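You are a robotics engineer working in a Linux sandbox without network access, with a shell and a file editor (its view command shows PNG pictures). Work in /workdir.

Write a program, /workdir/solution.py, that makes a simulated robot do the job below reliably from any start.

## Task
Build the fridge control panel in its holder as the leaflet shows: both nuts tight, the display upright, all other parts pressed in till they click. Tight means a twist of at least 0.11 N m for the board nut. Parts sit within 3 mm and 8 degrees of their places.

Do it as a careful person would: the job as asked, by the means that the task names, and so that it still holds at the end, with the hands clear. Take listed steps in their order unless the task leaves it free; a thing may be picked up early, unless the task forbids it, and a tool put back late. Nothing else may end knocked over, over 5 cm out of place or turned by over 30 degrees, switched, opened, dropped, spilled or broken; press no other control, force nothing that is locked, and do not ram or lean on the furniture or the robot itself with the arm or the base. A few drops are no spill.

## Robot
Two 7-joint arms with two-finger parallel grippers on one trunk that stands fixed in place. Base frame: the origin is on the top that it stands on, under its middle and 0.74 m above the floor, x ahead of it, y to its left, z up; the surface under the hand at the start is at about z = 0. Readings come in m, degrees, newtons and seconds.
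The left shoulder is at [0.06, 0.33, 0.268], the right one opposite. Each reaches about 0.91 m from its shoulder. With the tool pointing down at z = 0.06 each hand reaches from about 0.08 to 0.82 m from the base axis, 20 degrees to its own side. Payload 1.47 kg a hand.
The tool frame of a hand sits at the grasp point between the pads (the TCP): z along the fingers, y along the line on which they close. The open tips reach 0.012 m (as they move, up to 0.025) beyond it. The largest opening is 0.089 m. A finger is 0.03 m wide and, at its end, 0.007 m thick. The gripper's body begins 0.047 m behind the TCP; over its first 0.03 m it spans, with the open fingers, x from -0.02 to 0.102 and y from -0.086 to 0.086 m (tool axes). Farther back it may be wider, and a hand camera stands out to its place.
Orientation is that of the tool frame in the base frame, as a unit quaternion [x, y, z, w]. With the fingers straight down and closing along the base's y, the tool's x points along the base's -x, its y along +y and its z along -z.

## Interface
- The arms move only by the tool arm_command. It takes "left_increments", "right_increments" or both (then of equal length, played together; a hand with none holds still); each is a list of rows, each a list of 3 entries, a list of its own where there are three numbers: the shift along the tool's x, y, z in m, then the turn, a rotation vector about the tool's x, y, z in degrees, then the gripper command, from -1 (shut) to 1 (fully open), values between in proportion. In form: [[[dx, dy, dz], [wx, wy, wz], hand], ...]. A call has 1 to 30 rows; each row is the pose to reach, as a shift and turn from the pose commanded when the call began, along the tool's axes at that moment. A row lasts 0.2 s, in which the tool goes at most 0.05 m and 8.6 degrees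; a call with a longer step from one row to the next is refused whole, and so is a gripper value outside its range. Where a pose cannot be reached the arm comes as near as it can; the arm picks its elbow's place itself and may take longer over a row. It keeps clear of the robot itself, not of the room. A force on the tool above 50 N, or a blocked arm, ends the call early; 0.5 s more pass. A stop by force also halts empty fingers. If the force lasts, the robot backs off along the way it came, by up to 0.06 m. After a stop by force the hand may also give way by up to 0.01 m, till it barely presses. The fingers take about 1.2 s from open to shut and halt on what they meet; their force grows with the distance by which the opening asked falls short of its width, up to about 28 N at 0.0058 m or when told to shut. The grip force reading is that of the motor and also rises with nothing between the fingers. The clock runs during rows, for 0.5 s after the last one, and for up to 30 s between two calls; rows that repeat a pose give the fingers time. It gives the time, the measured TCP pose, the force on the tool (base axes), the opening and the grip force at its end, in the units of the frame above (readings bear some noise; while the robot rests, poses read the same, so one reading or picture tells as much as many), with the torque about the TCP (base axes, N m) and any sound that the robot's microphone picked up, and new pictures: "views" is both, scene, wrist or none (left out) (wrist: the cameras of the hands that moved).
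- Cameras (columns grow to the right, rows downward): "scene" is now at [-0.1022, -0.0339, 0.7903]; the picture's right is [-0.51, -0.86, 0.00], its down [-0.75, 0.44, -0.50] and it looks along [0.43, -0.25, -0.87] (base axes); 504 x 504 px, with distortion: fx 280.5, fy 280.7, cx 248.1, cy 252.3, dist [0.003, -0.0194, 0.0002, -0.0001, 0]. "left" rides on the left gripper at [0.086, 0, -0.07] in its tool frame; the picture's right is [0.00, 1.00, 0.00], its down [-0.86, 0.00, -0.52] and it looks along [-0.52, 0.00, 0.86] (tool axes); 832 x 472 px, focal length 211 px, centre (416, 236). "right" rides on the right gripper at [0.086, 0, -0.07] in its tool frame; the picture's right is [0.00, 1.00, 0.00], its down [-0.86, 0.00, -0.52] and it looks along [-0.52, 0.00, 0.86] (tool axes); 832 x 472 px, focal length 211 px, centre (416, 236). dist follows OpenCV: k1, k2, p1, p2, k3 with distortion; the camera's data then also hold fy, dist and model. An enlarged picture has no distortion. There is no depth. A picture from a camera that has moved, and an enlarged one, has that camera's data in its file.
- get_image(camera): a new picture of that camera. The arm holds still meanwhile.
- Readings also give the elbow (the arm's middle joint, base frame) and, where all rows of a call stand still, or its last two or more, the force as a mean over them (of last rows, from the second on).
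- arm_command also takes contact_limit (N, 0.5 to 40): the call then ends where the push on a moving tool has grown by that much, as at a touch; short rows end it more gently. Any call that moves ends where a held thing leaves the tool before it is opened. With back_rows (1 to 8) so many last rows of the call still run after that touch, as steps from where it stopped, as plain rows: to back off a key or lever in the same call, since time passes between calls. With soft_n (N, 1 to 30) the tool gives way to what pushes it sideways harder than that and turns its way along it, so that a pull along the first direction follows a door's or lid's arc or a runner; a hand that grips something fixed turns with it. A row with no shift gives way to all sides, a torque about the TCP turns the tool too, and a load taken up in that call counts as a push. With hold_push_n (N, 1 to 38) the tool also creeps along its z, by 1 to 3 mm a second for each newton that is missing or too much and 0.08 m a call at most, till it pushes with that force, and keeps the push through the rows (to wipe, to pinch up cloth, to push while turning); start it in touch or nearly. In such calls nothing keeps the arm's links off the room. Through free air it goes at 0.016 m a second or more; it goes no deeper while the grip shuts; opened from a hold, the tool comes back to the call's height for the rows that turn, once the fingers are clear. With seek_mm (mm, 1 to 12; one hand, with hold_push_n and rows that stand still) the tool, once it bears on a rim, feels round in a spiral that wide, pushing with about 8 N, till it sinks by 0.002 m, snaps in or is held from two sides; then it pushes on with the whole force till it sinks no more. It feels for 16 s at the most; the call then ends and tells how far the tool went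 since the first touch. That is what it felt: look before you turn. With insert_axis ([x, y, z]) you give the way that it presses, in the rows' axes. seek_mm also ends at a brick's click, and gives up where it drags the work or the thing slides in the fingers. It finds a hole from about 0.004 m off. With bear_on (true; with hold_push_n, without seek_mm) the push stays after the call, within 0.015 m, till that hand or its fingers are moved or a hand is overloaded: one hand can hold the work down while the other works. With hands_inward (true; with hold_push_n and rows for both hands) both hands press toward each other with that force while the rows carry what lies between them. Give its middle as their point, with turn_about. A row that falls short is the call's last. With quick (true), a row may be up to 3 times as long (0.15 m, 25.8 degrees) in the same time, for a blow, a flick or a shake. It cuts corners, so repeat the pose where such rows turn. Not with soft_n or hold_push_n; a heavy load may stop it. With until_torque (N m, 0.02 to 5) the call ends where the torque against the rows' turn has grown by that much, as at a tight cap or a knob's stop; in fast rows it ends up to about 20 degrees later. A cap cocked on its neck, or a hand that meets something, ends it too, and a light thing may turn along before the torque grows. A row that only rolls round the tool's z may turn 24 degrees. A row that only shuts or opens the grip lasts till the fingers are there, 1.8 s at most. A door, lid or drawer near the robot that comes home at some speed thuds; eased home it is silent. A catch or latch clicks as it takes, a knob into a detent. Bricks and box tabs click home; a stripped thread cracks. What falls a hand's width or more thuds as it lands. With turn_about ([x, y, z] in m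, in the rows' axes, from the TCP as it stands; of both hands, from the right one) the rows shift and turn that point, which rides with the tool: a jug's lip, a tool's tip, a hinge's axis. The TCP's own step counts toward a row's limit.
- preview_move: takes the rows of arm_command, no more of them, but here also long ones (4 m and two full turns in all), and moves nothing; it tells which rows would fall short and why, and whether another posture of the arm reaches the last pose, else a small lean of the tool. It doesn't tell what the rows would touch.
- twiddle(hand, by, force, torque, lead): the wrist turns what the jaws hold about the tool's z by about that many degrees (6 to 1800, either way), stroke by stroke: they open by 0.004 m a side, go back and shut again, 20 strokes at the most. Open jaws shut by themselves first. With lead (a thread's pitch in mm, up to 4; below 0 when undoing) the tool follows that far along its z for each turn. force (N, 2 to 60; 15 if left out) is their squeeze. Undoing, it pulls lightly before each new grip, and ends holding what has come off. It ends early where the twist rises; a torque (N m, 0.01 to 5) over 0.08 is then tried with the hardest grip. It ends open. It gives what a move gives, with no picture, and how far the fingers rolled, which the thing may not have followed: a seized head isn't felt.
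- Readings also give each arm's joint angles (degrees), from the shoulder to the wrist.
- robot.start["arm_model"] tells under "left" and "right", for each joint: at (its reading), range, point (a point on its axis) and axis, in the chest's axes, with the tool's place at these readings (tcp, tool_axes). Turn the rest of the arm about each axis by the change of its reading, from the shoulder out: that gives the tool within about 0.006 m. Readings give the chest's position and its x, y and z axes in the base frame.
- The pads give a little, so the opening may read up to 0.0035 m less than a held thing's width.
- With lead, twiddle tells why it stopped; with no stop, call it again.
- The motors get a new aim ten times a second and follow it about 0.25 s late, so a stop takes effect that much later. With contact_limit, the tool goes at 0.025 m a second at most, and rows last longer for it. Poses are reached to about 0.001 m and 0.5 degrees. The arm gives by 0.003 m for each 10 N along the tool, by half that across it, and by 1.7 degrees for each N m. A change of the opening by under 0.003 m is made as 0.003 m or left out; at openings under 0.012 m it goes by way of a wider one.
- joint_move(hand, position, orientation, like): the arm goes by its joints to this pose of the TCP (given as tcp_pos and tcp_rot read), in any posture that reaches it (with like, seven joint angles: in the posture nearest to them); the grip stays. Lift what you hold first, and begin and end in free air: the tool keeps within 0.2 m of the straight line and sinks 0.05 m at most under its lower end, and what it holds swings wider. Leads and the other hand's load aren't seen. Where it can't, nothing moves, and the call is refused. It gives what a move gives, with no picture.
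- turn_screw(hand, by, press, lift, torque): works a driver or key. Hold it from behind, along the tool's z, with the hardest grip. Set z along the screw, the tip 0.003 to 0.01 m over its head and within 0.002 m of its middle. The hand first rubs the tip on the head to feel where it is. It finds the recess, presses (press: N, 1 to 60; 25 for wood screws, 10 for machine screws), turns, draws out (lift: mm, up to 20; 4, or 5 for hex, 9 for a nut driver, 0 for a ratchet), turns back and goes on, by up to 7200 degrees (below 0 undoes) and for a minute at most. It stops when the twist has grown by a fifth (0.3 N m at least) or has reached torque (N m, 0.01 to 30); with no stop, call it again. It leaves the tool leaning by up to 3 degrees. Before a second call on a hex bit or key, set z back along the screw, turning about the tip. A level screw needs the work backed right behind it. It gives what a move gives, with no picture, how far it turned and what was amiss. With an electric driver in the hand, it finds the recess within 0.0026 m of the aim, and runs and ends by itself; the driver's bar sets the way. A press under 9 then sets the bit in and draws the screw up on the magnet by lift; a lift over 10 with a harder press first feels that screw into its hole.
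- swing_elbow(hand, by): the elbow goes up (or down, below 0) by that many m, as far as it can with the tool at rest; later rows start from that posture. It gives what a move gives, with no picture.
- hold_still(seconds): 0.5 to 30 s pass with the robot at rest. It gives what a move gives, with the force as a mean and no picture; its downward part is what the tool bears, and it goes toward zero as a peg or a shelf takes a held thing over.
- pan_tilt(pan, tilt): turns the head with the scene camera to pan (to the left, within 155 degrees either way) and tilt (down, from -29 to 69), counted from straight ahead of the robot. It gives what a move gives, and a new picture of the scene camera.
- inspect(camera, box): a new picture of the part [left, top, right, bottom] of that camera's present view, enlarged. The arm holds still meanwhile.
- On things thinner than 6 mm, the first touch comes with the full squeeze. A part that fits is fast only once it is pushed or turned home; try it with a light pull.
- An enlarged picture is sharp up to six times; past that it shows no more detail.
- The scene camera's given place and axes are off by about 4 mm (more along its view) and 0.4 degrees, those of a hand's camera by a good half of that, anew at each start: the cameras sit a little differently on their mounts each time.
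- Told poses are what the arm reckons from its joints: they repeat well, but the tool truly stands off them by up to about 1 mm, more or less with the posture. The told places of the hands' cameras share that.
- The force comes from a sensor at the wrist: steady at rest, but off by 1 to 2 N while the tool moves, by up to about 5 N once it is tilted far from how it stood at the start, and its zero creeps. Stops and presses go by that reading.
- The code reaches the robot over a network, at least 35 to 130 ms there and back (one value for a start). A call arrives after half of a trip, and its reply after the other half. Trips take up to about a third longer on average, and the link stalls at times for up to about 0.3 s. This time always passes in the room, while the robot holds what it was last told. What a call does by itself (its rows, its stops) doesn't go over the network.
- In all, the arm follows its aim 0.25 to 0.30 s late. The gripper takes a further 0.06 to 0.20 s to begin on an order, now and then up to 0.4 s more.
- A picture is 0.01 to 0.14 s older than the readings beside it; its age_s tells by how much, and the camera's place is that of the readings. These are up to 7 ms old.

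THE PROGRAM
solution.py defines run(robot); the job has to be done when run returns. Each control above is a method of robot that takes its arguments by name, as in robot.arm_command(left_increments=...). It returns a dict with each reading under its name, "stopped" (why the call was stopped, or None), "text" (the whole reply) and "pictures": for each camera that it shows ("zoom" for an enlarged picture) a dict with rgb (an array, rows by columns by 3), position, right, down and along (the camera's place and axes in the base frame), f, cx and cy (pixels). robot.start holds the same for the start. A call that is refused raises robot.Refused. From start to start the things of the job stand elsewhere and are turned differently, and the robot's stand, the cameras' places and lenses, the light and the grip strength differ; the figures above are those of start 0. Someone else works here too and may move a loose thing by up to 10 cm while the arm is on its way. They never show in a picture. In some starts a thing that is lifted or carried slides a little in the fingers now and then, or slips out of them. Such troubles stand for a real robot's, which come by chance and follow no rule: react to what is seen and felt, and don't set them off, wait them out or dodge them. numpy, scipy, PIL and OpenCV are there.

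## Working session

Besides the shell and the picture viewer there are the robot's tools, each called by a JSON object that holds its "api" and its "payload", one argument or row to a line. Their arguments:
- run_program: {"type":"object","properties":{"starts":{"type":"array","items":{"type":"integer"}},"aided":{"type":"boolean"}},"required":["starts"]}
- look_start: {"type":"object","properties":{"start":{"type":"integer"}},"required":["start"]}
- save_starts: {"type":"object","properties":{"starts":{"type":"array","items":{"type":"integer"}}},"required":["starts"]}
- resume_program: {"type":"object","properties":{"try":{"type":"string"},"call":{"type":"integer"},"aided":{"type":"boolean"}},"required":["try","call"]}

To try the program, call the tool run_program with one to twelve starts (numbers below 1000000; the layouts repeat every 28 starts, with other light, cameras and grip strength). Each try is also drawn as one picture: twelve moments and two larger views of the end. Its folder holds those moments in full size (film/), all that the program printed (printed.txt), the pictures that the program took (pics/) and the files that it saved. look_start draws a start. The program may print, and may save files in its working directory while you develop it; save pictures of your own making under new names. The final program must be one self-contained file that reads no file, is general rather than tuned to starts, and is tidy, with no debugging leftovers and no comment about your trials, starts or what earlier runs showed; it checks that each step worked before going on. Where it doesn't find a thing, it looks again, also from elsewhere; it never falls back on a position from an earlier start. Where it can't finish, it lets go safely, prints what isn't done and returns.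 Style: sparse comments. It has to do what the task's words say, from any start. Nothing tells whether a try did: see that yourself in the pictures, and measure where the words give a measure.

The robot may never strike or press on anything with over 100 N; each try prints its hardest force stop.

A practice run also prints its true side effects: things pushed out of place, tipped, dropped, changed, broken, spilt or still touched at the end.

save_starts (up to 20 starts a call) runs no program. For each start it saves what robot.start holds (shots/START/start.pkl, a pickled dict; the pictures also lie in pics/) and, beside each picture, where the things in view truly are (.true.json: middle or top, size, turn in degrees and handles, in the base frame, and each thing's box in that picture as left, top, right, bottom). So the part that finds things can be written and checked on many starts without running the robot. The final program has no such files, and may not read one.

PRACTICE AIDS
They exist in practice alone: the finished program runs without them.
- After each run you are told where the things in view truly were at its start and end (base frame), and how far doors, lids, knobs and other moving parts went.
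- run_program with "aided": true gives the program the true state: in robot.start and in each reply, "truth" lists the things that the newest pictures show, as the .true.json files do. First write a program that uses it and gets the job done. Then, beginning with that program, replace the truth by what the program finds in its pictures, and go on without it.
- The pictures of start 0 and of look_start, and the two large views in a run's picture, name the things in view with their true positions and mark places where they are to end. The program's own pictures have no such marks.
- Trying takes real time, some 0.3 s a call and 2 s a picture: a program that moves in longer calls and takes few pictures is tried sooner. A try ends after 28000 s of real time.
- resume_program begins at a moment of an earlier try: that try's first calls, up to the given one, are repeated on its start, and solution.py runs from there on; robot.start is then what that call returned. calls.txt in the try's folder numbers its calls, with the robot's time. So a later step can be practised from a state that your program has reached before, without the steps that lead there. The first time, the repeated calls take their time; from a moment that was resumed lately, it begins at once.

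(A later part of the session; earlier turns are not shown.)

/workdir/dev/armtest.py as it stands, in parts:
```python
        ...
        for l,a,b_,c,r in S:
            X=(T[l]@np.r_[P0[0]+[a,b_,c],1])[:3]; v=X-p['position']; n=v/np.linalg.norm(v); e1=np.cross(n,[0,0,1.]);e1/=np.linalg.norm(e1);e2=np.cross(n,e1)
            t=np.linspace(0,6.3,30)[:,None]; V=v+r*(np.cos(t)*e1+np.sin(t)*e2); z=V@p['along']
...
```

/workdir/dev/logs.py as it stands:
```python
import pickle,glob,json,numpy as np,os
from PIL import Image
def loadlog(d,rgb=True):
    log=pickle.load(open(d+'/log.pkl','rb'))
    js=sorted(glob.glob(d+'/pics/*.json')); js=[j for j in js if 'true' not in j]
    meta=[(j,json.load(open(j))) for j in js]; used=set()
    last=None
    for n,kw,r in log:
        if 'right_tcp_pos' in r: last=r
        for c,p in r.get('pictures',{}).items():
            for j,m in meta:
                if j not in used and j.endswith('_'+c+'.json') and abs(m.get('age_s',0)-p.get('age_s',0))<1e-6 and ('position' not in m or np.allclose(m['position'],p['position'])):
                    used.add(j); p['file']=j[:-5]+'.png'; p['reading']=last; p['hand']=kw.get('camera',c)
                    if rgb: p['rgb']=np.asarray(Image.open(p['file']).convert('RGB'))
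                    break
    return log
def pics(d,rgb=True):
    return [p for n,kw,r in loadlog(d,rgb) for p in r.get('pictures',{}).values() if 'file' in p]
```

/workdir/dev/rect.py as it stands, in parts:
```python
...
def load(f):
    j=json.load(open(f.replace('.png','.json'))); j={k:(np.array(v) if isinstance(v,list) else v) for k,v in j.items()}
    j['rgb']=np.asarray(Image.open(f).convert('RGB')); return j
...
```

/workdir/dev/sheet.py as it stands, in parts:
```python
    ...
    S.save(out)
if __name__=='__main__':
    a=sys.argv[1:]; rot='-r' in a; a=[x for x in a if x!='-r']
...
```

View /workdir/pics/a.png

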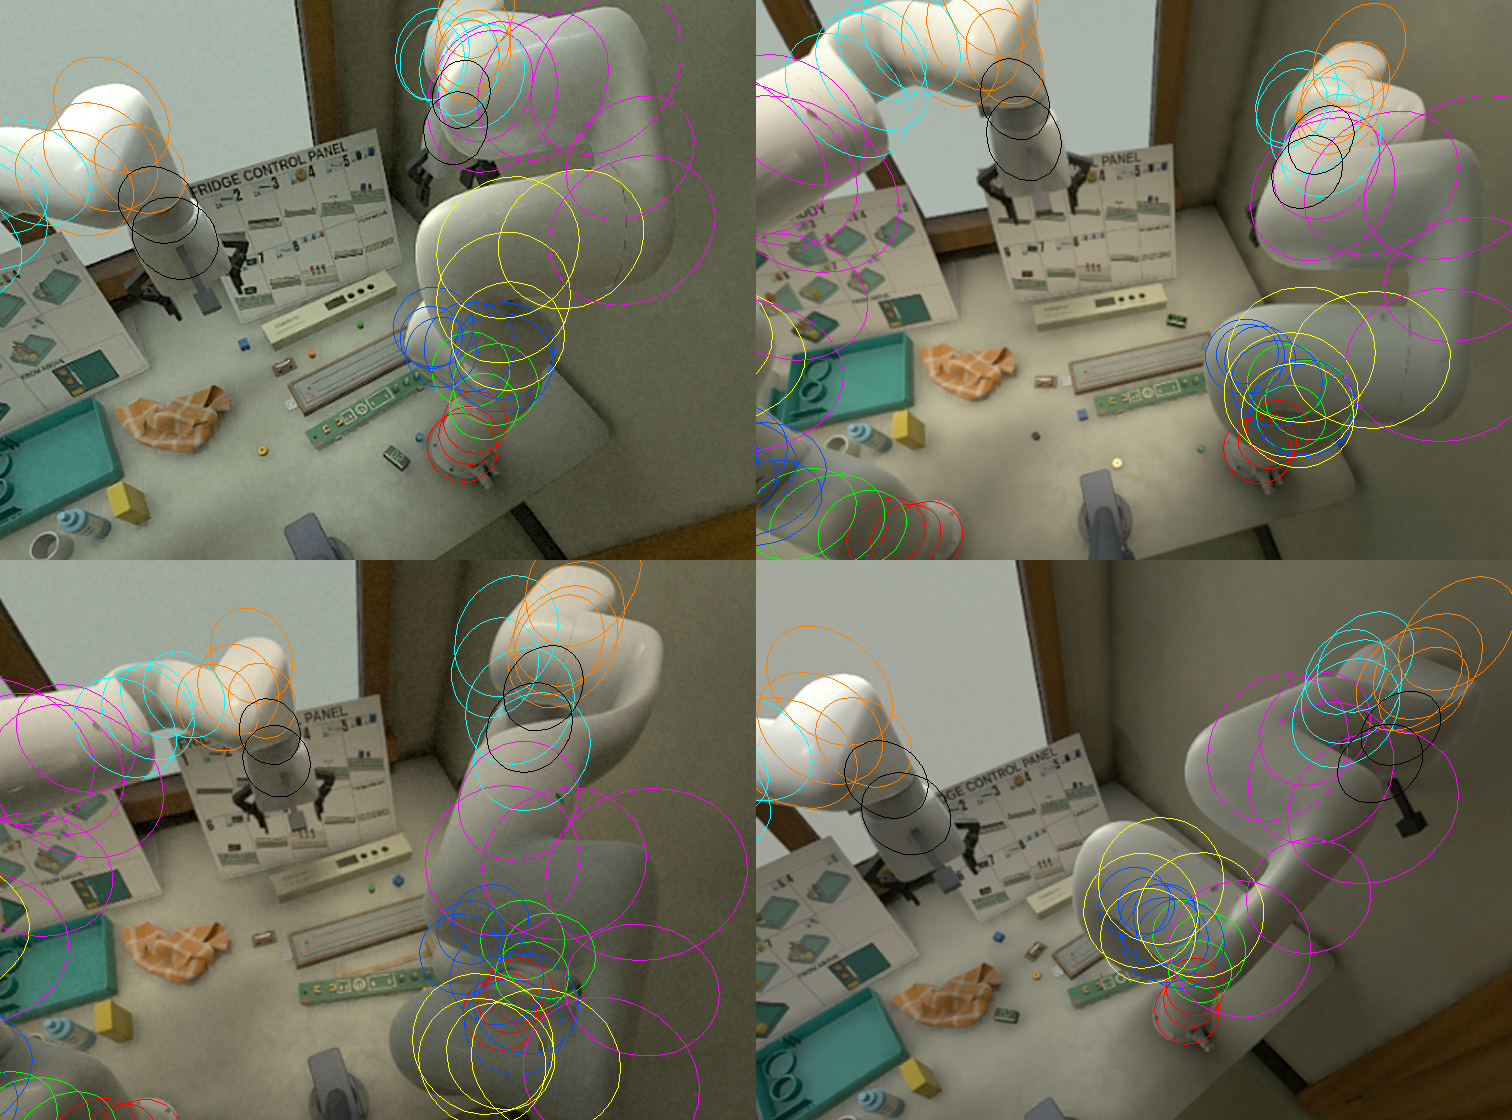

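```bash
cd /workdir
mkdir -p src; cat > src/00_head.py <<'E'
"""Builds the fridge control panel: board, nuts, fuse, buzzer, relay, display, cover, key caps."""
import itertools
from dataclasses import dataclass

import cv2
import numpy as np
from scipy.spatial.transform import Rotation

MM = 0.001
EX, EY, EZ = np.eye(3)


class Trouble(Exception):
    """A step did not work; it may be tried again."""


class GiveUp(Exception):
    """The job cannot be finished."""


# ---------------------------------------------------------------- geometry

def turn(vector):
    return Rotation.from_rotvec(vector).as_matrix()


def turn_vector(matrix):
    return Rotation.from_matrix(matrix).as_rotvec()


def unit(vector):
    return vector / np.linalg.norm(vector, axis=-1, keepdims=True)


def wrap(angle, period=2 * np.pi):
    return (angle + period / 2) % period - period / 2


class Pose:
    def __init__(self, p=(0, 0, 0), R=None):
        self.p = np.array(p, float)
        self.R = np.eye(3) if R is None else np.array(R, float)

    @staticmethod
    def flat(x, y, z, yaw):
        return Pose((x, y, z), turn(EZ * yaw))

    def __matmul__(self, other):
        return Pose(self.p + self.R @ other.p, self.R @ other.R)

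    def __call__(self, points):
        return np.asarray(points) @ self.R.T + self.p

    def inv(self):
        return Pose(-self.R.T @ self.p, self.R.T)

    def shifted(self, by):
        return Pose(self.p + by, self.R)

    def nudged(self, step):
        return Pose(self.p + step[:3], turn(step[3:6]) @ self.R)

    def step_to(self, other):
        return np.r_[other.p - self.p, turn_vector(other.R @ self.R.T)]

    @property
    def yaw(self):
        return np.arctan2(self.R[1, 0], self.R[0, 0])

    @property
    def tilt(self):
        return np.arccos(np.clip(self.R[2, 2], -1, 1))


E
cat > src/10_fit.py <<'E'
# ---------------------------------------------------------------- edge models and their fit to pictures

BRIGHT = np.array([1, 1, 1]) / 3
RED = np.array([1, -0.5, -0.5])
GREEN = np.array([-0.5, 1, -0.5])
BLUE = np.array([-0.7, -0.3, 1])
YELLOW = np.array([0.5, 0.5, -1])
ORANGE = np.array([1, 0, -1])
ANY = np.zeros(3)


def rectangle(x, y, length, width):
    return np.array([x, y]) + np.array([[-1, -1], [1, -1], [1, 1], [-1, 1]]) * [length / 2, width / 2]


def circle(x, y, diameter, corners=36):
    angle = np.arange(corners) * 2 * np.pi / corners
    return np.array([x, y]) + np.c_[np.cos(angle), np.sin(angle)] * diameter / 2


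class Shape:
    """Edges and hiding solids of a thing, given in mm.

    Each edge point has a tangent, a direction that points into the thing, the colour that grows
    in that direction, and the normals of the two faces that meet there.
    """

    def __init__(self, spacing=2.0):
        self.spacing = spacing
        self.rows = []
        self.solids = []

    def line(self, a, b, inward, colour=ANY, faces=(EZ, EZ), outline=False, tag=0):
        a, b = np.asarray(a, float), np.asarray(b, float)
        count = max(1, int(round(np.linalg.norm(b - a) / self.spacing)))
        for share in (np.arange(count) + 0.5) / count:
            self.rows.append(np.r_[(a + share * (b - a)) * MM, unit(b - a), inward, colour, *faces, outline, tag])
        return self

    def patch(self, polygon, z, colour=ANY, tag=0):
        """A flat mark; its corners run counter-clockwise."""
        for a, b in zip(polygon, np.roll(polygon, -1, 0)):
            self.line(np.r_[a, z], np.r_[b, z], np.cross(EZ, unit(np.r_[b - a, 0])), colour, tag=tag)
        return self

    def solid(self, polygon, low, high):
        out = np.cross(unit(np.c_[np.roll(polygon, -1, 0) - polygon, np.zeros(len(polygon))]), EZ)
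        self.solids.append((np.vstack([out, EZ, -EZ]), np.r_[(out[:, :2] * polygon).sum(1), high, -low] * MM))
        return out

    def prism(self, polygon, low, high, colour=ANY, foot=True, creases=False, tag=0):
        """A convex upright solid: its outline in its colour, and its inner edges if asked."""
        out = self.solid(polygon, low, high)
        for a, b, side, before in zip(polygon, np.roll(polygon, -1, 0), out, np.roll(out, 1, 0)):
            self.line(np.r_[a, high], np.r_[b, high], -side - EZ, colour, (side, EZ), not creases, tag)
            if foot:
                self.line(np.r_[a, low], np.r_[b, low], EZ - side, colour, (side, -EZ), True, tag)
            self.line(np.r_[a, low], np.r_[a, high], -side - before, colour, (side, before), True, tag)
        return self

    def done(self):
        rows = np.array(self.rows)
        self.points, self.tangents, self.inward, self.colour, self.face_a, self.face_b = np.split(rows[:, :18], 6, 1)
        self.outline, self.tag = rows[:, 18] > 0, rows[:, 19].astype(int)
        return self

    def hides(self, eye, points, slack=0.6 * MM):
        hidden = np.zeros(len(points), bool)
        rays = points - eye
        end = 1 - slack / np.linalg.norm(rays, axis=1)
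        for normals, offsets in self.solids:
            rate = rays @ normals.T
            rate[np.abs(rate) < 1e-12] = 1e-12
            at = (offsets - 0.15 * MM - normals @ eye) / rate
            enter = np.where(rate < 0, at, 0).max(1)
            leave = np.where(rate > 0, at, 1).min(1)
            hidden |= enter < np.minimum(leave, end)
        return hidden

    def seen_from(self, eye):
        """Indices of the edge points in sight, and their colours."""
        rays = eye - self.points
        a, b = (rays * self.face_a).sum(1) > 0, (rays * self.face_b).sum(1) > 0
        index = np.flatnonzero((a != b) | (a & b & ~self.outline))
        index = index[~self.hides(eye, self.points[index])]
        crease = (a & b & (self.face_a != self.face_b).any(1))[index]
        return index, np.where(crease[:, None], 0, self.colour[index])


class View:
    """A picture with the corrected pose of its camera and what the hand hides in it."""

    def __init__(self, picture, mount=np.zeros(6), tint=None, tool=None, screens=()):
        axes = np.c_[picture['right'], picture['down'], picture['along']]
        self.told = Pose(picture['position'], Rotation.from_matrix(axes).as_matrix())
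        self.camera = self.told @ Pose().nudged(mount)
        self.f = picture['f']
        self.centre = np.array([picture['cx'], picture['cy']]) - 0.5
        self.tool, self.screens = tool, list(screens)
        self.rgb = picture['rgb']
        self.size = np.array(self.rgb.shape[1::-1])
        self.tint = grey_tint(self.rgb) if tint is None else tint
        self.image = cv2.GaussianBlur((self.rgb / self.tint).astype(np.float32), (0, 0), 0.8)

    def project(self, points, camera=None):
        camera = camera or self.camera
        local = (np.asarray(points) - camera.p) @ camera.R
        return self.centre + self.f * local[..., :2] / np.maximum(local[..., 2:], 1e-4)

    def on_plane(self, pixels, z):
        pixels = np.asarray(pixels, float)
        rays = np.concatenate([(pixels - self.centre) / self.f, np.ones_like(pixels[..., :1])], -1) @ self.camera.R.T
        return self.camera.p + rays * (z - self.camera.p[2]) / np.minimum(rays[..., 2:], -1e-3)

    def shows(self, points, border=3):
        points = np.asarray(points)
        pixels = self.project(points)
        seen = ((pixels > border) & (pixels < self.size - border)).all(-1)
        for shape, pose in self.screens:
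            back = pose.inv()
            seen[seen] = ~shape.hides(back(self.camera.p), back(points[seen]))
        return seen

    def sample(self, pixels):
        flat = np.asarray(pixels, np.float32).reshape(len(pixels), -1, 2)
        values = cv2.remap(self.image, flat, None, cv2.INTER_LINEAR, borderMode=cv2.BORDER_REPLICATE)
        return values.reshape(*np.shape(pixels)[:-1], 3)


def grey_tint(rgb):
    """The colour cast, from the many grey pixels of a picture."""
    pixels = cv2.blur(rgb, (5, 5))[::5, ::5].reshape(-1, 3) + 1.0
    pixels = pixels[pixels.mean(1) >= np.percentile(pixels.mean(1), 40)]
    shares = pixels / pixels.mean(1, keepdims=True)
    tint = np.median(shares, 0)
    for width in (0.1, 0.05, 0.03):
        weight = np.exp(-((shares - tint) ** 2).sum(1) / width ** 2) + 1e-12
        tint = weight @ shares / weight.sum()
    return tint


class Sighting:
    """The edge points of one shape in one view, and the picture's contrast across each of them."""

    def __init__(self, view, shape, place, x, reach):
        self.view, self.place = view, place
        pose, camera = place(x, view)
        index, colour = shape.seen_from(pose.inv()(camera.p))
        keep = view.shows(pose(shape.points[index]))
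        self.index, colour = index[keep], colour[keep]
        self.points, self.tag = shape.points[self.index], shape.tag[self.index]
        self.origin = self.pixels(x)
        along = unit(view.project(pose(self.points + 0.2 * MM * shape.tangents[self.index]), camera) - self.origin + 1e-9)
        inward = view.project(pose(self.points + 0.2 * MM * shape.inward[self.index]), camera) - self.origin
        self.normal = along[:, ::-1] * [1, -1]
        self.normal *= np.where((self.normal * inward).sum(1) < 0, -1, 1)[:, None]
        self.pixel = np.maximum((pose(self.points) - camera.p) @ camera.R[:, 2], 0.02) / view.f
        self.steps = int(np.clip(reach / self.pixel.min(), 2, 90)) + 3 if len(self.index) else 3
        self.contrast = np.zeros((len(self.index), 2 * self.steps - 1))
        if len(self.index):
            self.contrast = self.profile(along, colour, shape.spacing * MM)

    def profile(self, along, colour, spacing):
        across = np.arange(-self.steps, self.steps + 1)[:, None, None] * self.normal[:, None, None]
        width = np.clip(0.4 * spacing / self.pixel, 0.7, 4)[:, None] * np.linspace(-1, 1, 5)
        spots = self.origin[:, None, None] + across + (width[..., None] * along[:, None])[:, None]
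        values = self.view.sample(spots).mean(2)
        level = cv2.blur(values.mean(2), (9, 1))[:, 1:-1] + 25
        slope = (values[:, 2:] - values[:, :-2]) / level[..., None]
        signed = (slope * colour[:, None]).sum(2)
        return np.where(colour.any(1)[:, None], np.maximum(signed, 0), np.sqrt((slope ** 2).mean(2)))

    def pixels(self, x):
        pose, camera = self.place(x, self.view)
        return self.view.project(pose(self.points), camera)

    def offsets(self, x):
        return ((self.pixels(x) - self.origin) * self.normal).sum(1)

    def slopes(self, x):
        here = self.offsets(x)
        return np.array([self.offsets(x + step) - here for step in np.eye(len(x)) * 1e-5]).T / 1e-5

    def support(self, offsets, blur):
        votes = self.contrast / (self.contrast + 0.06)
        votes = cv2.GaussianBlur(votes.astype(np.float32), (0, 1), blur, sigmaY=1e-3)
        column = np.clip(np.rint(offsets).astype(int) + self.steps - 1, 0, votes.shape[1] - 1)
        return votes[np.arange(len(votes)), column].sum(-1)

    def peaks(self, reach):
        """Offset of the nearest clear edge from each point, and a weight for it."""
        at = np.arange(self.contrast.shape[1]) - self.steps + 1
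        c = self.contrast
        top = np.pad((c[:, 1:-1] >= c[:, :-2]) & (c[:, 1:-1] > c[:, 2:]), ((0, 0), (1, 1)))
        width = np.maximum(reach / self.pixel, 1.5)[:, None]
        best = np.clip((top * c * np.exp(-(at / width) ** 2)).argmax(1), 1, len(at) - 2)
        rows = np.arange(len(c))
        left, middle, right = c[rows, best - 1], c[rows, best], c[rows, best + 1]
        shift = np.clip(0.5 * (left - right) / np.minimum(left - 2 * middle + right, -1e-6), -0.5, 0.5)
        return at[best] + shift, top[rows, best] * middle ** 2 / (middle ** 2 + 0.04 ** 2)


@dataclass
class Fit:
    x: np.ndarray
    score: float
    count: int
    sightings: list
    hits: list

    def share(self, tag):
        hits = np.concatenate([hit[s.tag == tag] for s, hit in zip(self.sightings, self.hits)] + [[]])
        return hits.mean() if len(hits) else 0.0


def fit_edges(items, x, spread, search=None, reach=(1.2 * MM, 0.7 * MM, 0.5 * MM)):
    """Fits parameters x so that shapes lie on the edges of pictures.

    items: (view, shape, place), where place(x, view) gives the poses of shape and camera.
    spread: how far each parameter may be off. search: (span, step) of each, for a first grid search.
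    """
    prior = np.array(x, float)
    x = prior.copy()

    def sight(far):
        return [s for s in (Sighting(*item, x, far) for item in items) if len(s.index)]

    if search is not None:
        axes = [np.linspace(-span, span, 2 * int(round(span / step)) + 1) for span, step in search]
        grid = np.array(list(itertools.product(*axes)))
        votes = np.zeros(len(grid))
        for probe, item in ((Sighting(*item, x, 0), item) for item in items):
            if len(probe.index):
                slopes = probe.slopes(x)
                far = (np.abs(slopes) @ [span for span, _ in search] * probe.pixel).max()
                blur = max(0.35 * np.median(np.abs(slopes) @ [step * (span > 0) for span, step in search]), 0.6)
                sighting = Sighting(*item, x, far)
                for part in np.array_split(np.arange(len(grid)), len(grid) // 1500 + 1):
                    votes[part] += sighting.support(grid[part] @ slopes.T, blur)
        x = x + grid[np.argmax(votes * (1 - 0.02 * ((grid / spread) ** 2).mean(1)))]
    sightings, hits = [], []
    for far in reach:
        sightings = sight(far)
        if not sightings:
            return Fit(x, 0.0, 0, [], [])
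        found, strength = (np.concatenate(v) for v in zip(*(s.peaks(far) for s in sightings)))
        pixel = np.concatenate([s.pixel for s in sightings])
        noise = np.maximum(0.3 * far / pixel, 0.6)
        slopes = np.vstack([s.slopes(x) for s in sightings])
        step = np.zeros(len(x))
        for _ in range(6):
            miss = found - slopes @ step
            weight = 0.3 * strength / (noise ** 2 + miss ** 2) * noise ** 2 / (noise ** 2 + 0.25 * miss ** 2)
            normal = slopes.T @ (weight[:, None] * slopes) + np.diag(1 / np.square(spread))
            step = np.linalg.solve(normal, slopes.T @ (weight * found) + (prior - x) / np.square(spread))
        x = x + step
        hit = strength * (np.abs(found - slopes @ step) < np.maximum(0.45 * MM / pixel, 1.2))
        hits = np.split(hit, np.cumsum([len(s.index) for s in sightings])[:-1])
    return Fit(x, float(hit.mean()), len(hit), sightings, hits)


FLAT = (0, 1, 5)
LEVEL = (0, 1, 2, 5)
FREE = (0, 1, 2, 3, 4, 5)


def fit_pose(views, shape, pose, free=FLAT, spread=(0.01, 0.01, 0.2), search=None, frame=None, **more):
    """Fits a pose, which moves along and about the free axes of a frame (the base, if none)."""
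    frame = frame or Pose()
    local = frame.inv() @ pose

    def posed(x):
        step = np.zeros(6)
        step[list(free)] = x
        return frame @ local.nudged(step)

    items = [(view, shape, lambda x, view: (posed(x), view.camera)) for view in views]
    fit = fit_edges(items, np.zeros(len(free)), np.array(spread), search, **more)
    return posed(fit.x), fit


E
cat > dev/common.py <<'E'
import sys,glob,os,pickle,json
sys.path.insert(0,'/workdir/dev')
from logs import *
from PIL import Image
for _f in sorted(glob.glob('/workdir/src/*.py')): exec(compile(open(_f).read(),_f,'exec'),globals())
np.set_printoptions(precision=4,suppress=True,linewidth=200)
def bright(rgb): return (255*(rgb/255.)**0.7).astype(np.uint8)
def draw(fit,view,k=1,im=None):
    if im is None: im=cv2.resize(bright(view.rgb),None,fx=k,fy=k,interpolation=cv2.INTER_CUBIC)
    for s,h in zip(fit.sightings,fit.hits):
        if s.view is view:
            for p,ok in zip(s.pixels(fit.x),h):
                cv2.circle(im,tuple(np.rint(((p+0.5)*k-0.5)*16).astype(int).tolist()),12,(0,255,255) if ok>0.3 else (255,0,0),-1,cv2.LINE_AA,4)
    return im
def tile(ims,cols,out,scale=1):
    w=max(i.shape[1] for i in ims); h=max(i.shape[0] for i in ims)
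    S=np.zeros((h*((len(ims)+cols-1)//cols),w*cols,3),np.uint8)
    for k,i in enumerate(ims): S[k//cols*h:k//cols*h+i.shape[0],k%cols*w:k%cols*w+i.shape[1]]=i
    if scale!=1: S=cv2.resize(S,None,fx=scale,fy=scale,interpolation=cv2.INTER_AREA)
    Image.fromarray(S).save(out)
def ortho(view,pose,z,u0,u1,v0,v1,s=6,grid=10):
    U,V=np.meshgrid(np.arange(u0,u1,1/s),np.arange(v1,v0,-1/s))
    m=view.project(pose(np.stack([U,V,U*0+z],-1)*MM)).astype(np.float32)
    im=bright(cv2.remap(view.rgb,m,None,cv2.INTER_CUBIC))
    if grid:
        for k in range(int(np.ceil(u0/grid)),int(u1/grid)+1):
            x=int(round((k*grid-u0)*s)); cv2.putText(im,str(k*grid),(x+2,12),0,0.4,(255,255,0))
            for j in range(int(np.ceil(v0/grid)),int(v1/grid)+1):
                cv2.circle(im,(x,int(round((v1-j*grid)*s))),1,(255,0,255),-1)
    return im
def loadpic(f):
    j=json.load(open(f.replace('.png','.json'))); j={k:(np.array(v) if isinstance(v,list) else v) for k,v in j.items()}
    j['rgb']=np.asarray(Image.open(f).convert('RGB')); j['file']=f; return j
E
cat > dev/m1.py <<'E'
from common import *
P5=lambda n:loadpic(f'runs/005_start0/pics/{n:03d}_zoom.png'); P6=lambda n:loadpic(f'runs/006_start0/pics/{n:03d}_zoom.png')
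bp=[P5(n) for n in (31,34,36)]+[P6(n) for n in (73,75,77,82,84,89,91,93)]
hp=[P5(n) for n in (25,27,29)]+[P6(n) for n in (12,23,33,54,56,59,61,63,66,68,70)]
if __name__=='__main__':
    S=Shape(2.5); S.prism(rectangle(0,0,300,42),-2,0,GREEN)
    for u in (-67.3,-57,-35.6,-28.8,-4,28): S.patch(rectangle(u,0,2.8,8.4),0,RED)
    for u in (-138,138): S.patch(circle(u,0,6.8,12),0,-GREEN)
    S.done()
    V=[View(p,np.array([0,0,0.005,0,0,0])) for p in bp]
    b0=Pose.flat(0.225,-0.229,0.015,np.radians(-88))
    for v in V:
        p,f=fit_pose([v],S,b0,LEVEL,(.01,.01,.005,.1),search=[(.005,.001),(.005,.001),(0.003,0.0015),(.02,.01)]); print(p.p,np.degrees(p.yaw),f.score,f.count)
    V=[View(p) for p in bp]
    def place(x,v): return b0.nudged(np.r_[x[:3],0,0,x[3]]), v.told@Pose().nudged(x[4:])
    f=fit_edges([(v,S,place) for v in V],np.r_[0,0,0,0,0,0,.005,0,0,0],np.array([.01]*3+[.1]+[.01]*3+[.02]*3),reach=[.004,.003,.003,.002,.002,.001,.001,.0006])
    print(f.x,f.score)
    tile([draw(f,v) for v in V[:9]],3,'pics/a.png',0.8)
E
python3 dev/m1.py
```

```text
[ 0.2251 -0.2268  0.0163] -87.8502446052456 0.7308318270162077 187
[ 0.2256 -0.227   0.0165] -88.1356010455438 0.7600471109806795 276
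[ 0.2256 -0.227   0.0162] -87.90960021536638 0.850282334220981 208
[ 0.2229 -0.2292  0.0157] -87.81188291656636 0.8629403620767342 84
[ 0.223  -0.23    0.0156] -87.84637777802324 0.9329011948409072 118
[ 0.223  -0.23    0.0152] -87.85140404887494 0.9262927693720332 137
[ 0.2242 -0.2266  0.0141] -87.9242132218489 0.7864253457445007 167
[ 0.2244 -0.2273  0.0144] -87.92534004082452 0.8266329418924755 195
[ 0.224  -0.2263  0.0133] -87.88610392591416 0.8826586041386288 225
[ 0.2276 -0.2287  0.0155] -87.78111754729825 0.9114308329244871 129
[ 0.2278 -0.2293  0.0154] -87.84635364473039 0.920013198870913 126
[ 0.0003 -0.0004 -0.0083  0.0013  0.003  -0.0052  0.0123 -0.0024 -0.0044 -0.0009] 0.7601665840057458
```

View /workdir/pics/a.png

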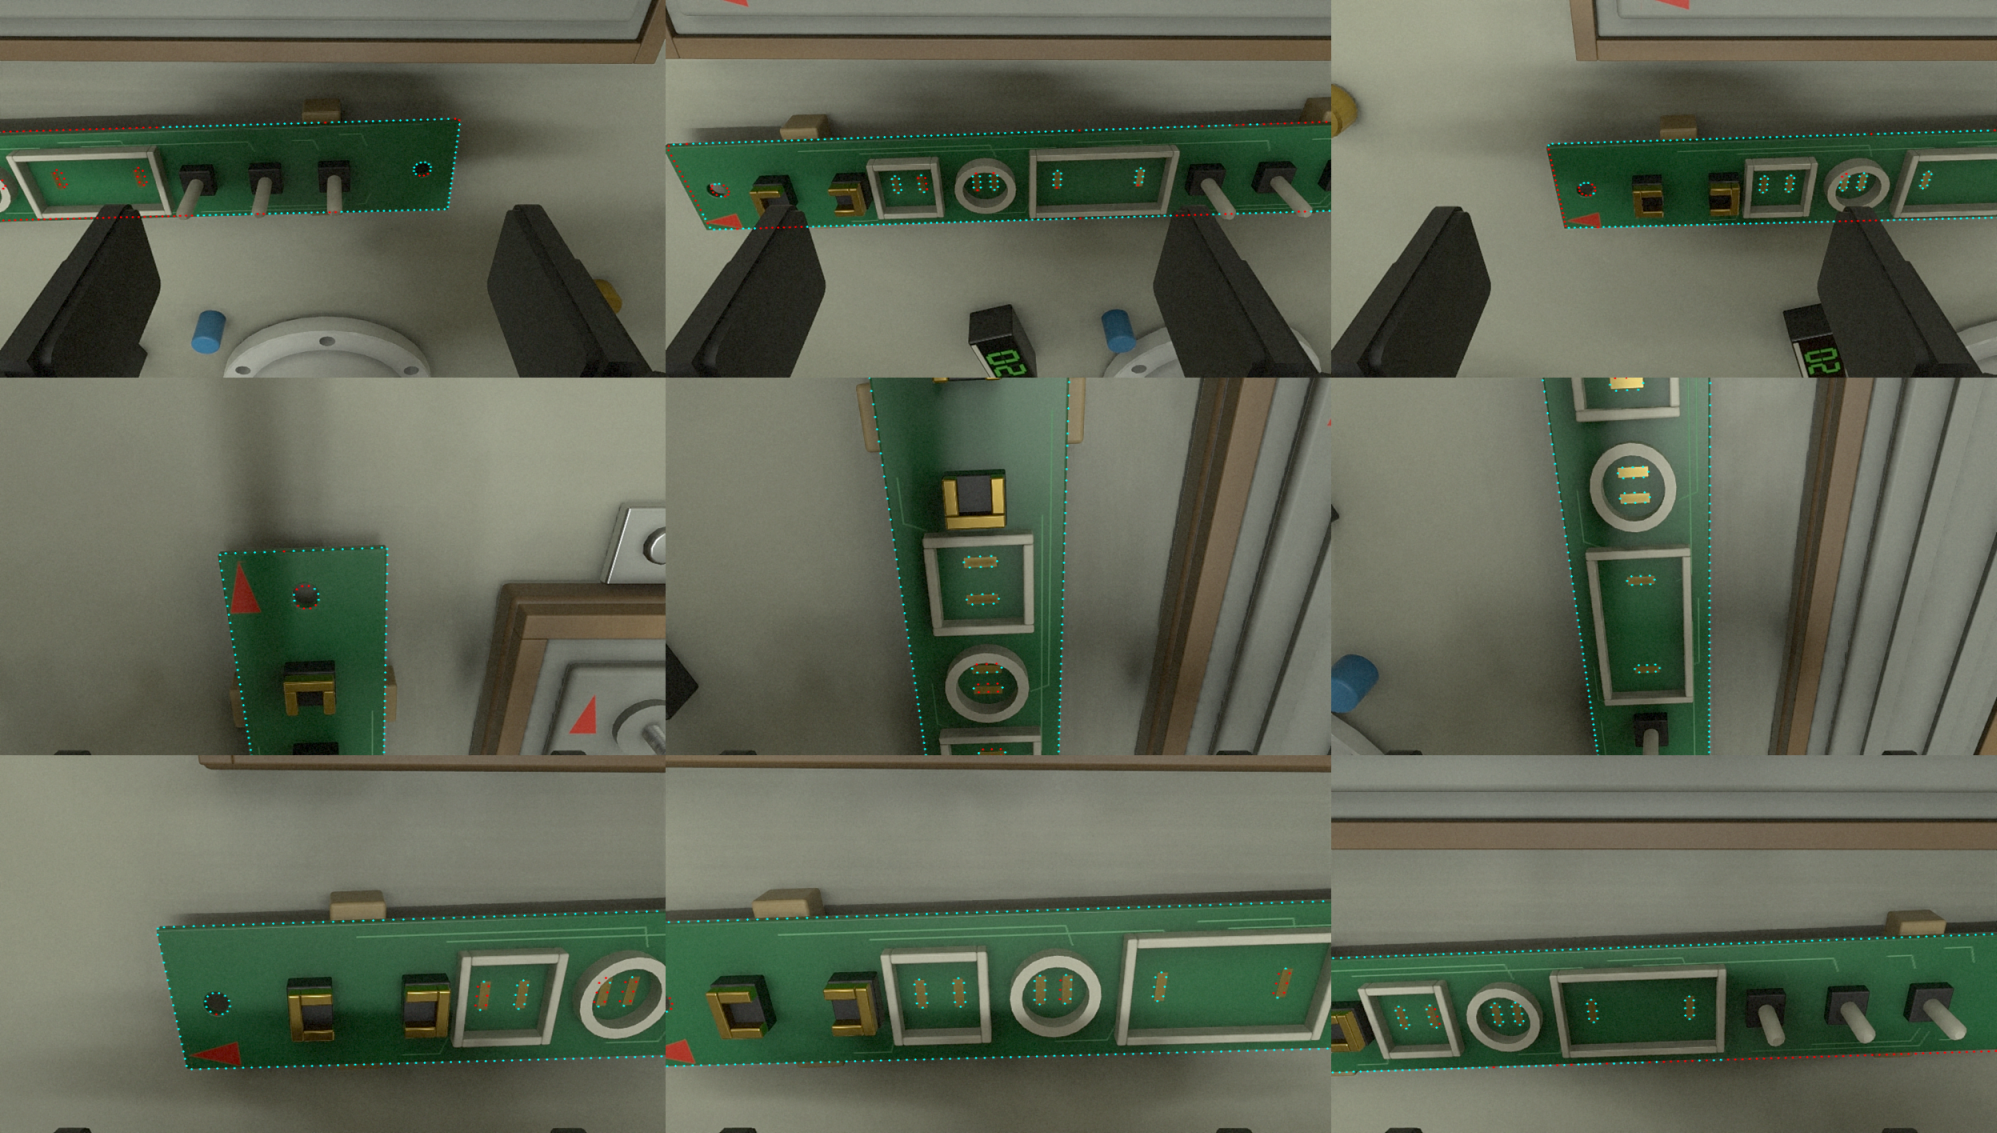

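```bash
cd /workdir; cat > dev/dims.py <<'E'
from common import *
def fit_dims(build,dims,views,poses,rounds=(.003,.002,.0015,.001,.0007,.0005),fixed=(),pose_spread=(.003,.003,.003,.004,.004,.01),dim_spread=2.0):
    dims=dict(dims); names=[n for n in dims if n not in fixed]; poses=list(poses); d0=dict(dims); p0=list(poses)
    for far in rounds:
        S=build(**dims); D=[]
        for n in names:
            for e in (1e-4,-1e-4):
                S2=build(**{**dims,n:dims[n]+e})
                if S2.points.shape==S.points.shape: break
            D.append((S2.points-S.points)/e)
        D=np.array(D); rows=[];F=[];W=[];N=[];sg=[]
        for k,(v,p) in enumerate(zip(views,poses)):
            s=Sighting(v,S,lambda x,v,p=p:(p.nudged(x),v.camera),np.zeros(6),far); sg.append(s)
            f,w=s.peaks(far); J=np.zeros((len(f),len(names)+6*len(views)))
            J[:,len(names)+6*k:len(names)+6*k+6]=s.slopes(np.zeros(6))
            for i in range(len(names)):
                J[:,i]=((v.project(p(s.points+D[i][s.index]*0.01))-s.origin)*s.normal).sum(1)/0.01
            rows.append(J);F.append(f);W.append(w);N.append(np.maximum(.3*far/s.pixel,.5))
        J=np.vstack(rows);F=np.concatenate(F);W=np.concatenate(W);N=np.concatenate(N)
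        sp=np.r_[[dim_spread]*len(names),np.tile(pose_spread,len(views))]
        off=np.r_[[d0[n]-dims[n] for n in names],np.concatenate([a.step_to(b) for a,b in zip(poses,p0)])]
        st=np.zeros(J.shape[1])
        for _ in range(8):
            m=F-J@st; w=W/(N**2+m**2)*N**2/(N**2+.25*m**2); H=J.T@(w[:,None]*J)+np.diag(1/sp**2)
            st=np.linalg.solve(H,J.T@(w*F)+off/sp**2)
        for i,n in enumerate(names): dims[n]+=st[i]
        poses=[p.nudged(st[len(names)+6*k:len(names)+6*k+6]) for k,p in enumerate(poses)]
    sd=np.sqrt(np.diag(np.linalg.inv(H)))
    print(' '.join(f'{n}={dims[n]:.2f}({sd[i]:.2f})' for i,n in enumerate(names)))
    S=build(**dims); fits=[fit_pose([v],S,p,FLAT,(1e-5,)*3,reach=(.0005,))[1] for v,p in zip(views,poses)]
    print('scores',[round(f.score,2) for f in fits])
    return dims,poses,fits
def frame(S,u,l,w,t,h,shape=rectangle,colour=BRIGHT):
    if shape is rectangle:
        S.patch(rectangle(u,0,l+2*t,w+2*t),h,ANY); S.patch(rectangle(u,0,l,w),h,-colour)
        for s in (-1,1):
            S.solid(rectangle(u+s*(l+t)/2,0,t,w+2*t),0,h); S.solid(rectangle(u,s*(w+t)/2,l+2*t,t),0,h)
    else:
        S.patch(circle(u,0,l+2*t,24),h,ANY); S.patch(circle(u,0,l,24),h,-colour)
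        o,i=circle(u,0,l+2*t,12),circle(u,0,l,12)
        for k in range(12): S.solid(np.array([i[k-1],o[k-1],o[k],i[k]]),0,h)
E
cat > dev/m2.py <<'E'
from dims import *
from m1 import bp,hp
mount=np.array([-0.0001,0,0.005,0,0,0])
def board(L,W,th,hu,hd,ru,rp,rl,rt,rh,bu,bp,bl,bt,bh,du,dp,dl,dw,dt,dh,pw,pl,s1,sp,sw,sh,fu,fp,fl,fw,fh,t0,t1,tv,tw,gi,gl):
    S=Shape(2.0); S.prism(rectangle(0,0,L,W),-th,0,GREEN)
    for u in (ru-rp,ru+rp,bu-bp,bu+bp,du-dp,du+dp): S.patch(rectangle(u,0,pw,pl),0,RED)
    for u in (-hu,hu): S.patch(circle(u,0,hd,12),0,-GREEN)
    frame(S,ru,rl,rl,rt,rh); frame(S,bu,bl,bl,bt,bh,circle); frame(S,du,dl,dw,dt,dh)
    for k in range(3):
        S.prism(rectangle(s1+k*sp,0,sw,sw),0,sh,-GREEN); S.solid(circle(s1+k*sp,0,5,8),sh,23)
    for s in (-1,1):
        S.prism(rectangle(fu+s*fp,0,fl,fw),0,fh,-GREEN)
        U=np.array([[gi,-gl],[gi+gl*0+7,-gl]])
    S.patch(np.array([[t0,tv],[t1,tv-tw],[t1,tv+tw]]),0,RED)
    return S.done()
d=dict(L=300,W=42,th=2,hu=138,hd=6.8,ru=-62.2,rp=5.1,rl=21.5,rt=2.5,rh=6,bu=-32.2,bp=3.4,bl=17.5,bt=3,bh=6,du=12,dp=16,dl=49.5,dw=25.5,dt=2.5,dh=6,pw=2.8,pl=8.4,s1=52,sp=26,sw=12,sh=5,fu=-98.5,fp=15,fl=11,fw=13,fh=12,t0=-148.5,t1=-134.5,tv=-16.5,tw=4,gi=1,gl=1)
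V=[View(p,mount) for p in bp]; b0=Pose.flat(0.225,-0.229,0.015,np.radians(-88)); S=board(**d)
poses=[fit_pose([v],S,b0,LEVEL,(.01,.01,.005,.1),search=[(.005,.001),(.005,.001),(0.003,0.0015),(.02,.01)])[0] for v in V]
d,poses,fits=fit_dims(board,d,V,poses,fixed=('gi','gl','W'))
print([round(p.p[2]*1e3,1) for p in poses])
tile([draw(fits[i],V[i]) for i in (1,3,4,7,8,9)],2,'pics/a.png',1)
E
python3 dev/m2.py
```

```text
L=303.53(0.19) th=2.28(0.04) hu=139.82(0.10) hd=6.94(0.06) ru=-62.89(0.08) rp=5.07(0.02) rl=21.54(0.02) rt=2.40(0.01) rh=4.70(0.02) bu=-32.45(0.08) bp=3.54(0.02) bl=17.36(0.03) bt=3.12(0.02) bh=5.02(0.02) du=12.14(0.07) dp=16.22(0.02) dl=49.87(0.04) dw=25.58(0.02) dt=2.47(0.01) dh=4.67(0.02) pw=2.74(0.02) pl=8.45(0.04) s1=52.74(0.07) sp=26.36(0.03) sw=11.65(0.03) sh=4.91(0.06) fu=-99.31(0.09) fp=14.89(0.02) fl=11.17(0.04) fw=13.77(0.04) fh=9.56(0.05) t0=-150.75(0.26) t1=-136.02(0.10) tv=-16.38(0.03) tw=4.18(0.06)
scores [0.87, 0.88, 0.9, 0.83, 0.88, 0.93, 0.93, 0.96, 0.95, 0.96, 0.9]
[np.float64(14.8), np.float64(14.9), np.float64(14.8), np.float64(15.7), np.float64(15.4), np.float64(14.8), np.float64(14.8), np.float64(15.1), np.float64(14.1), np.float64(15.1), np.float64(15.2)]
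```

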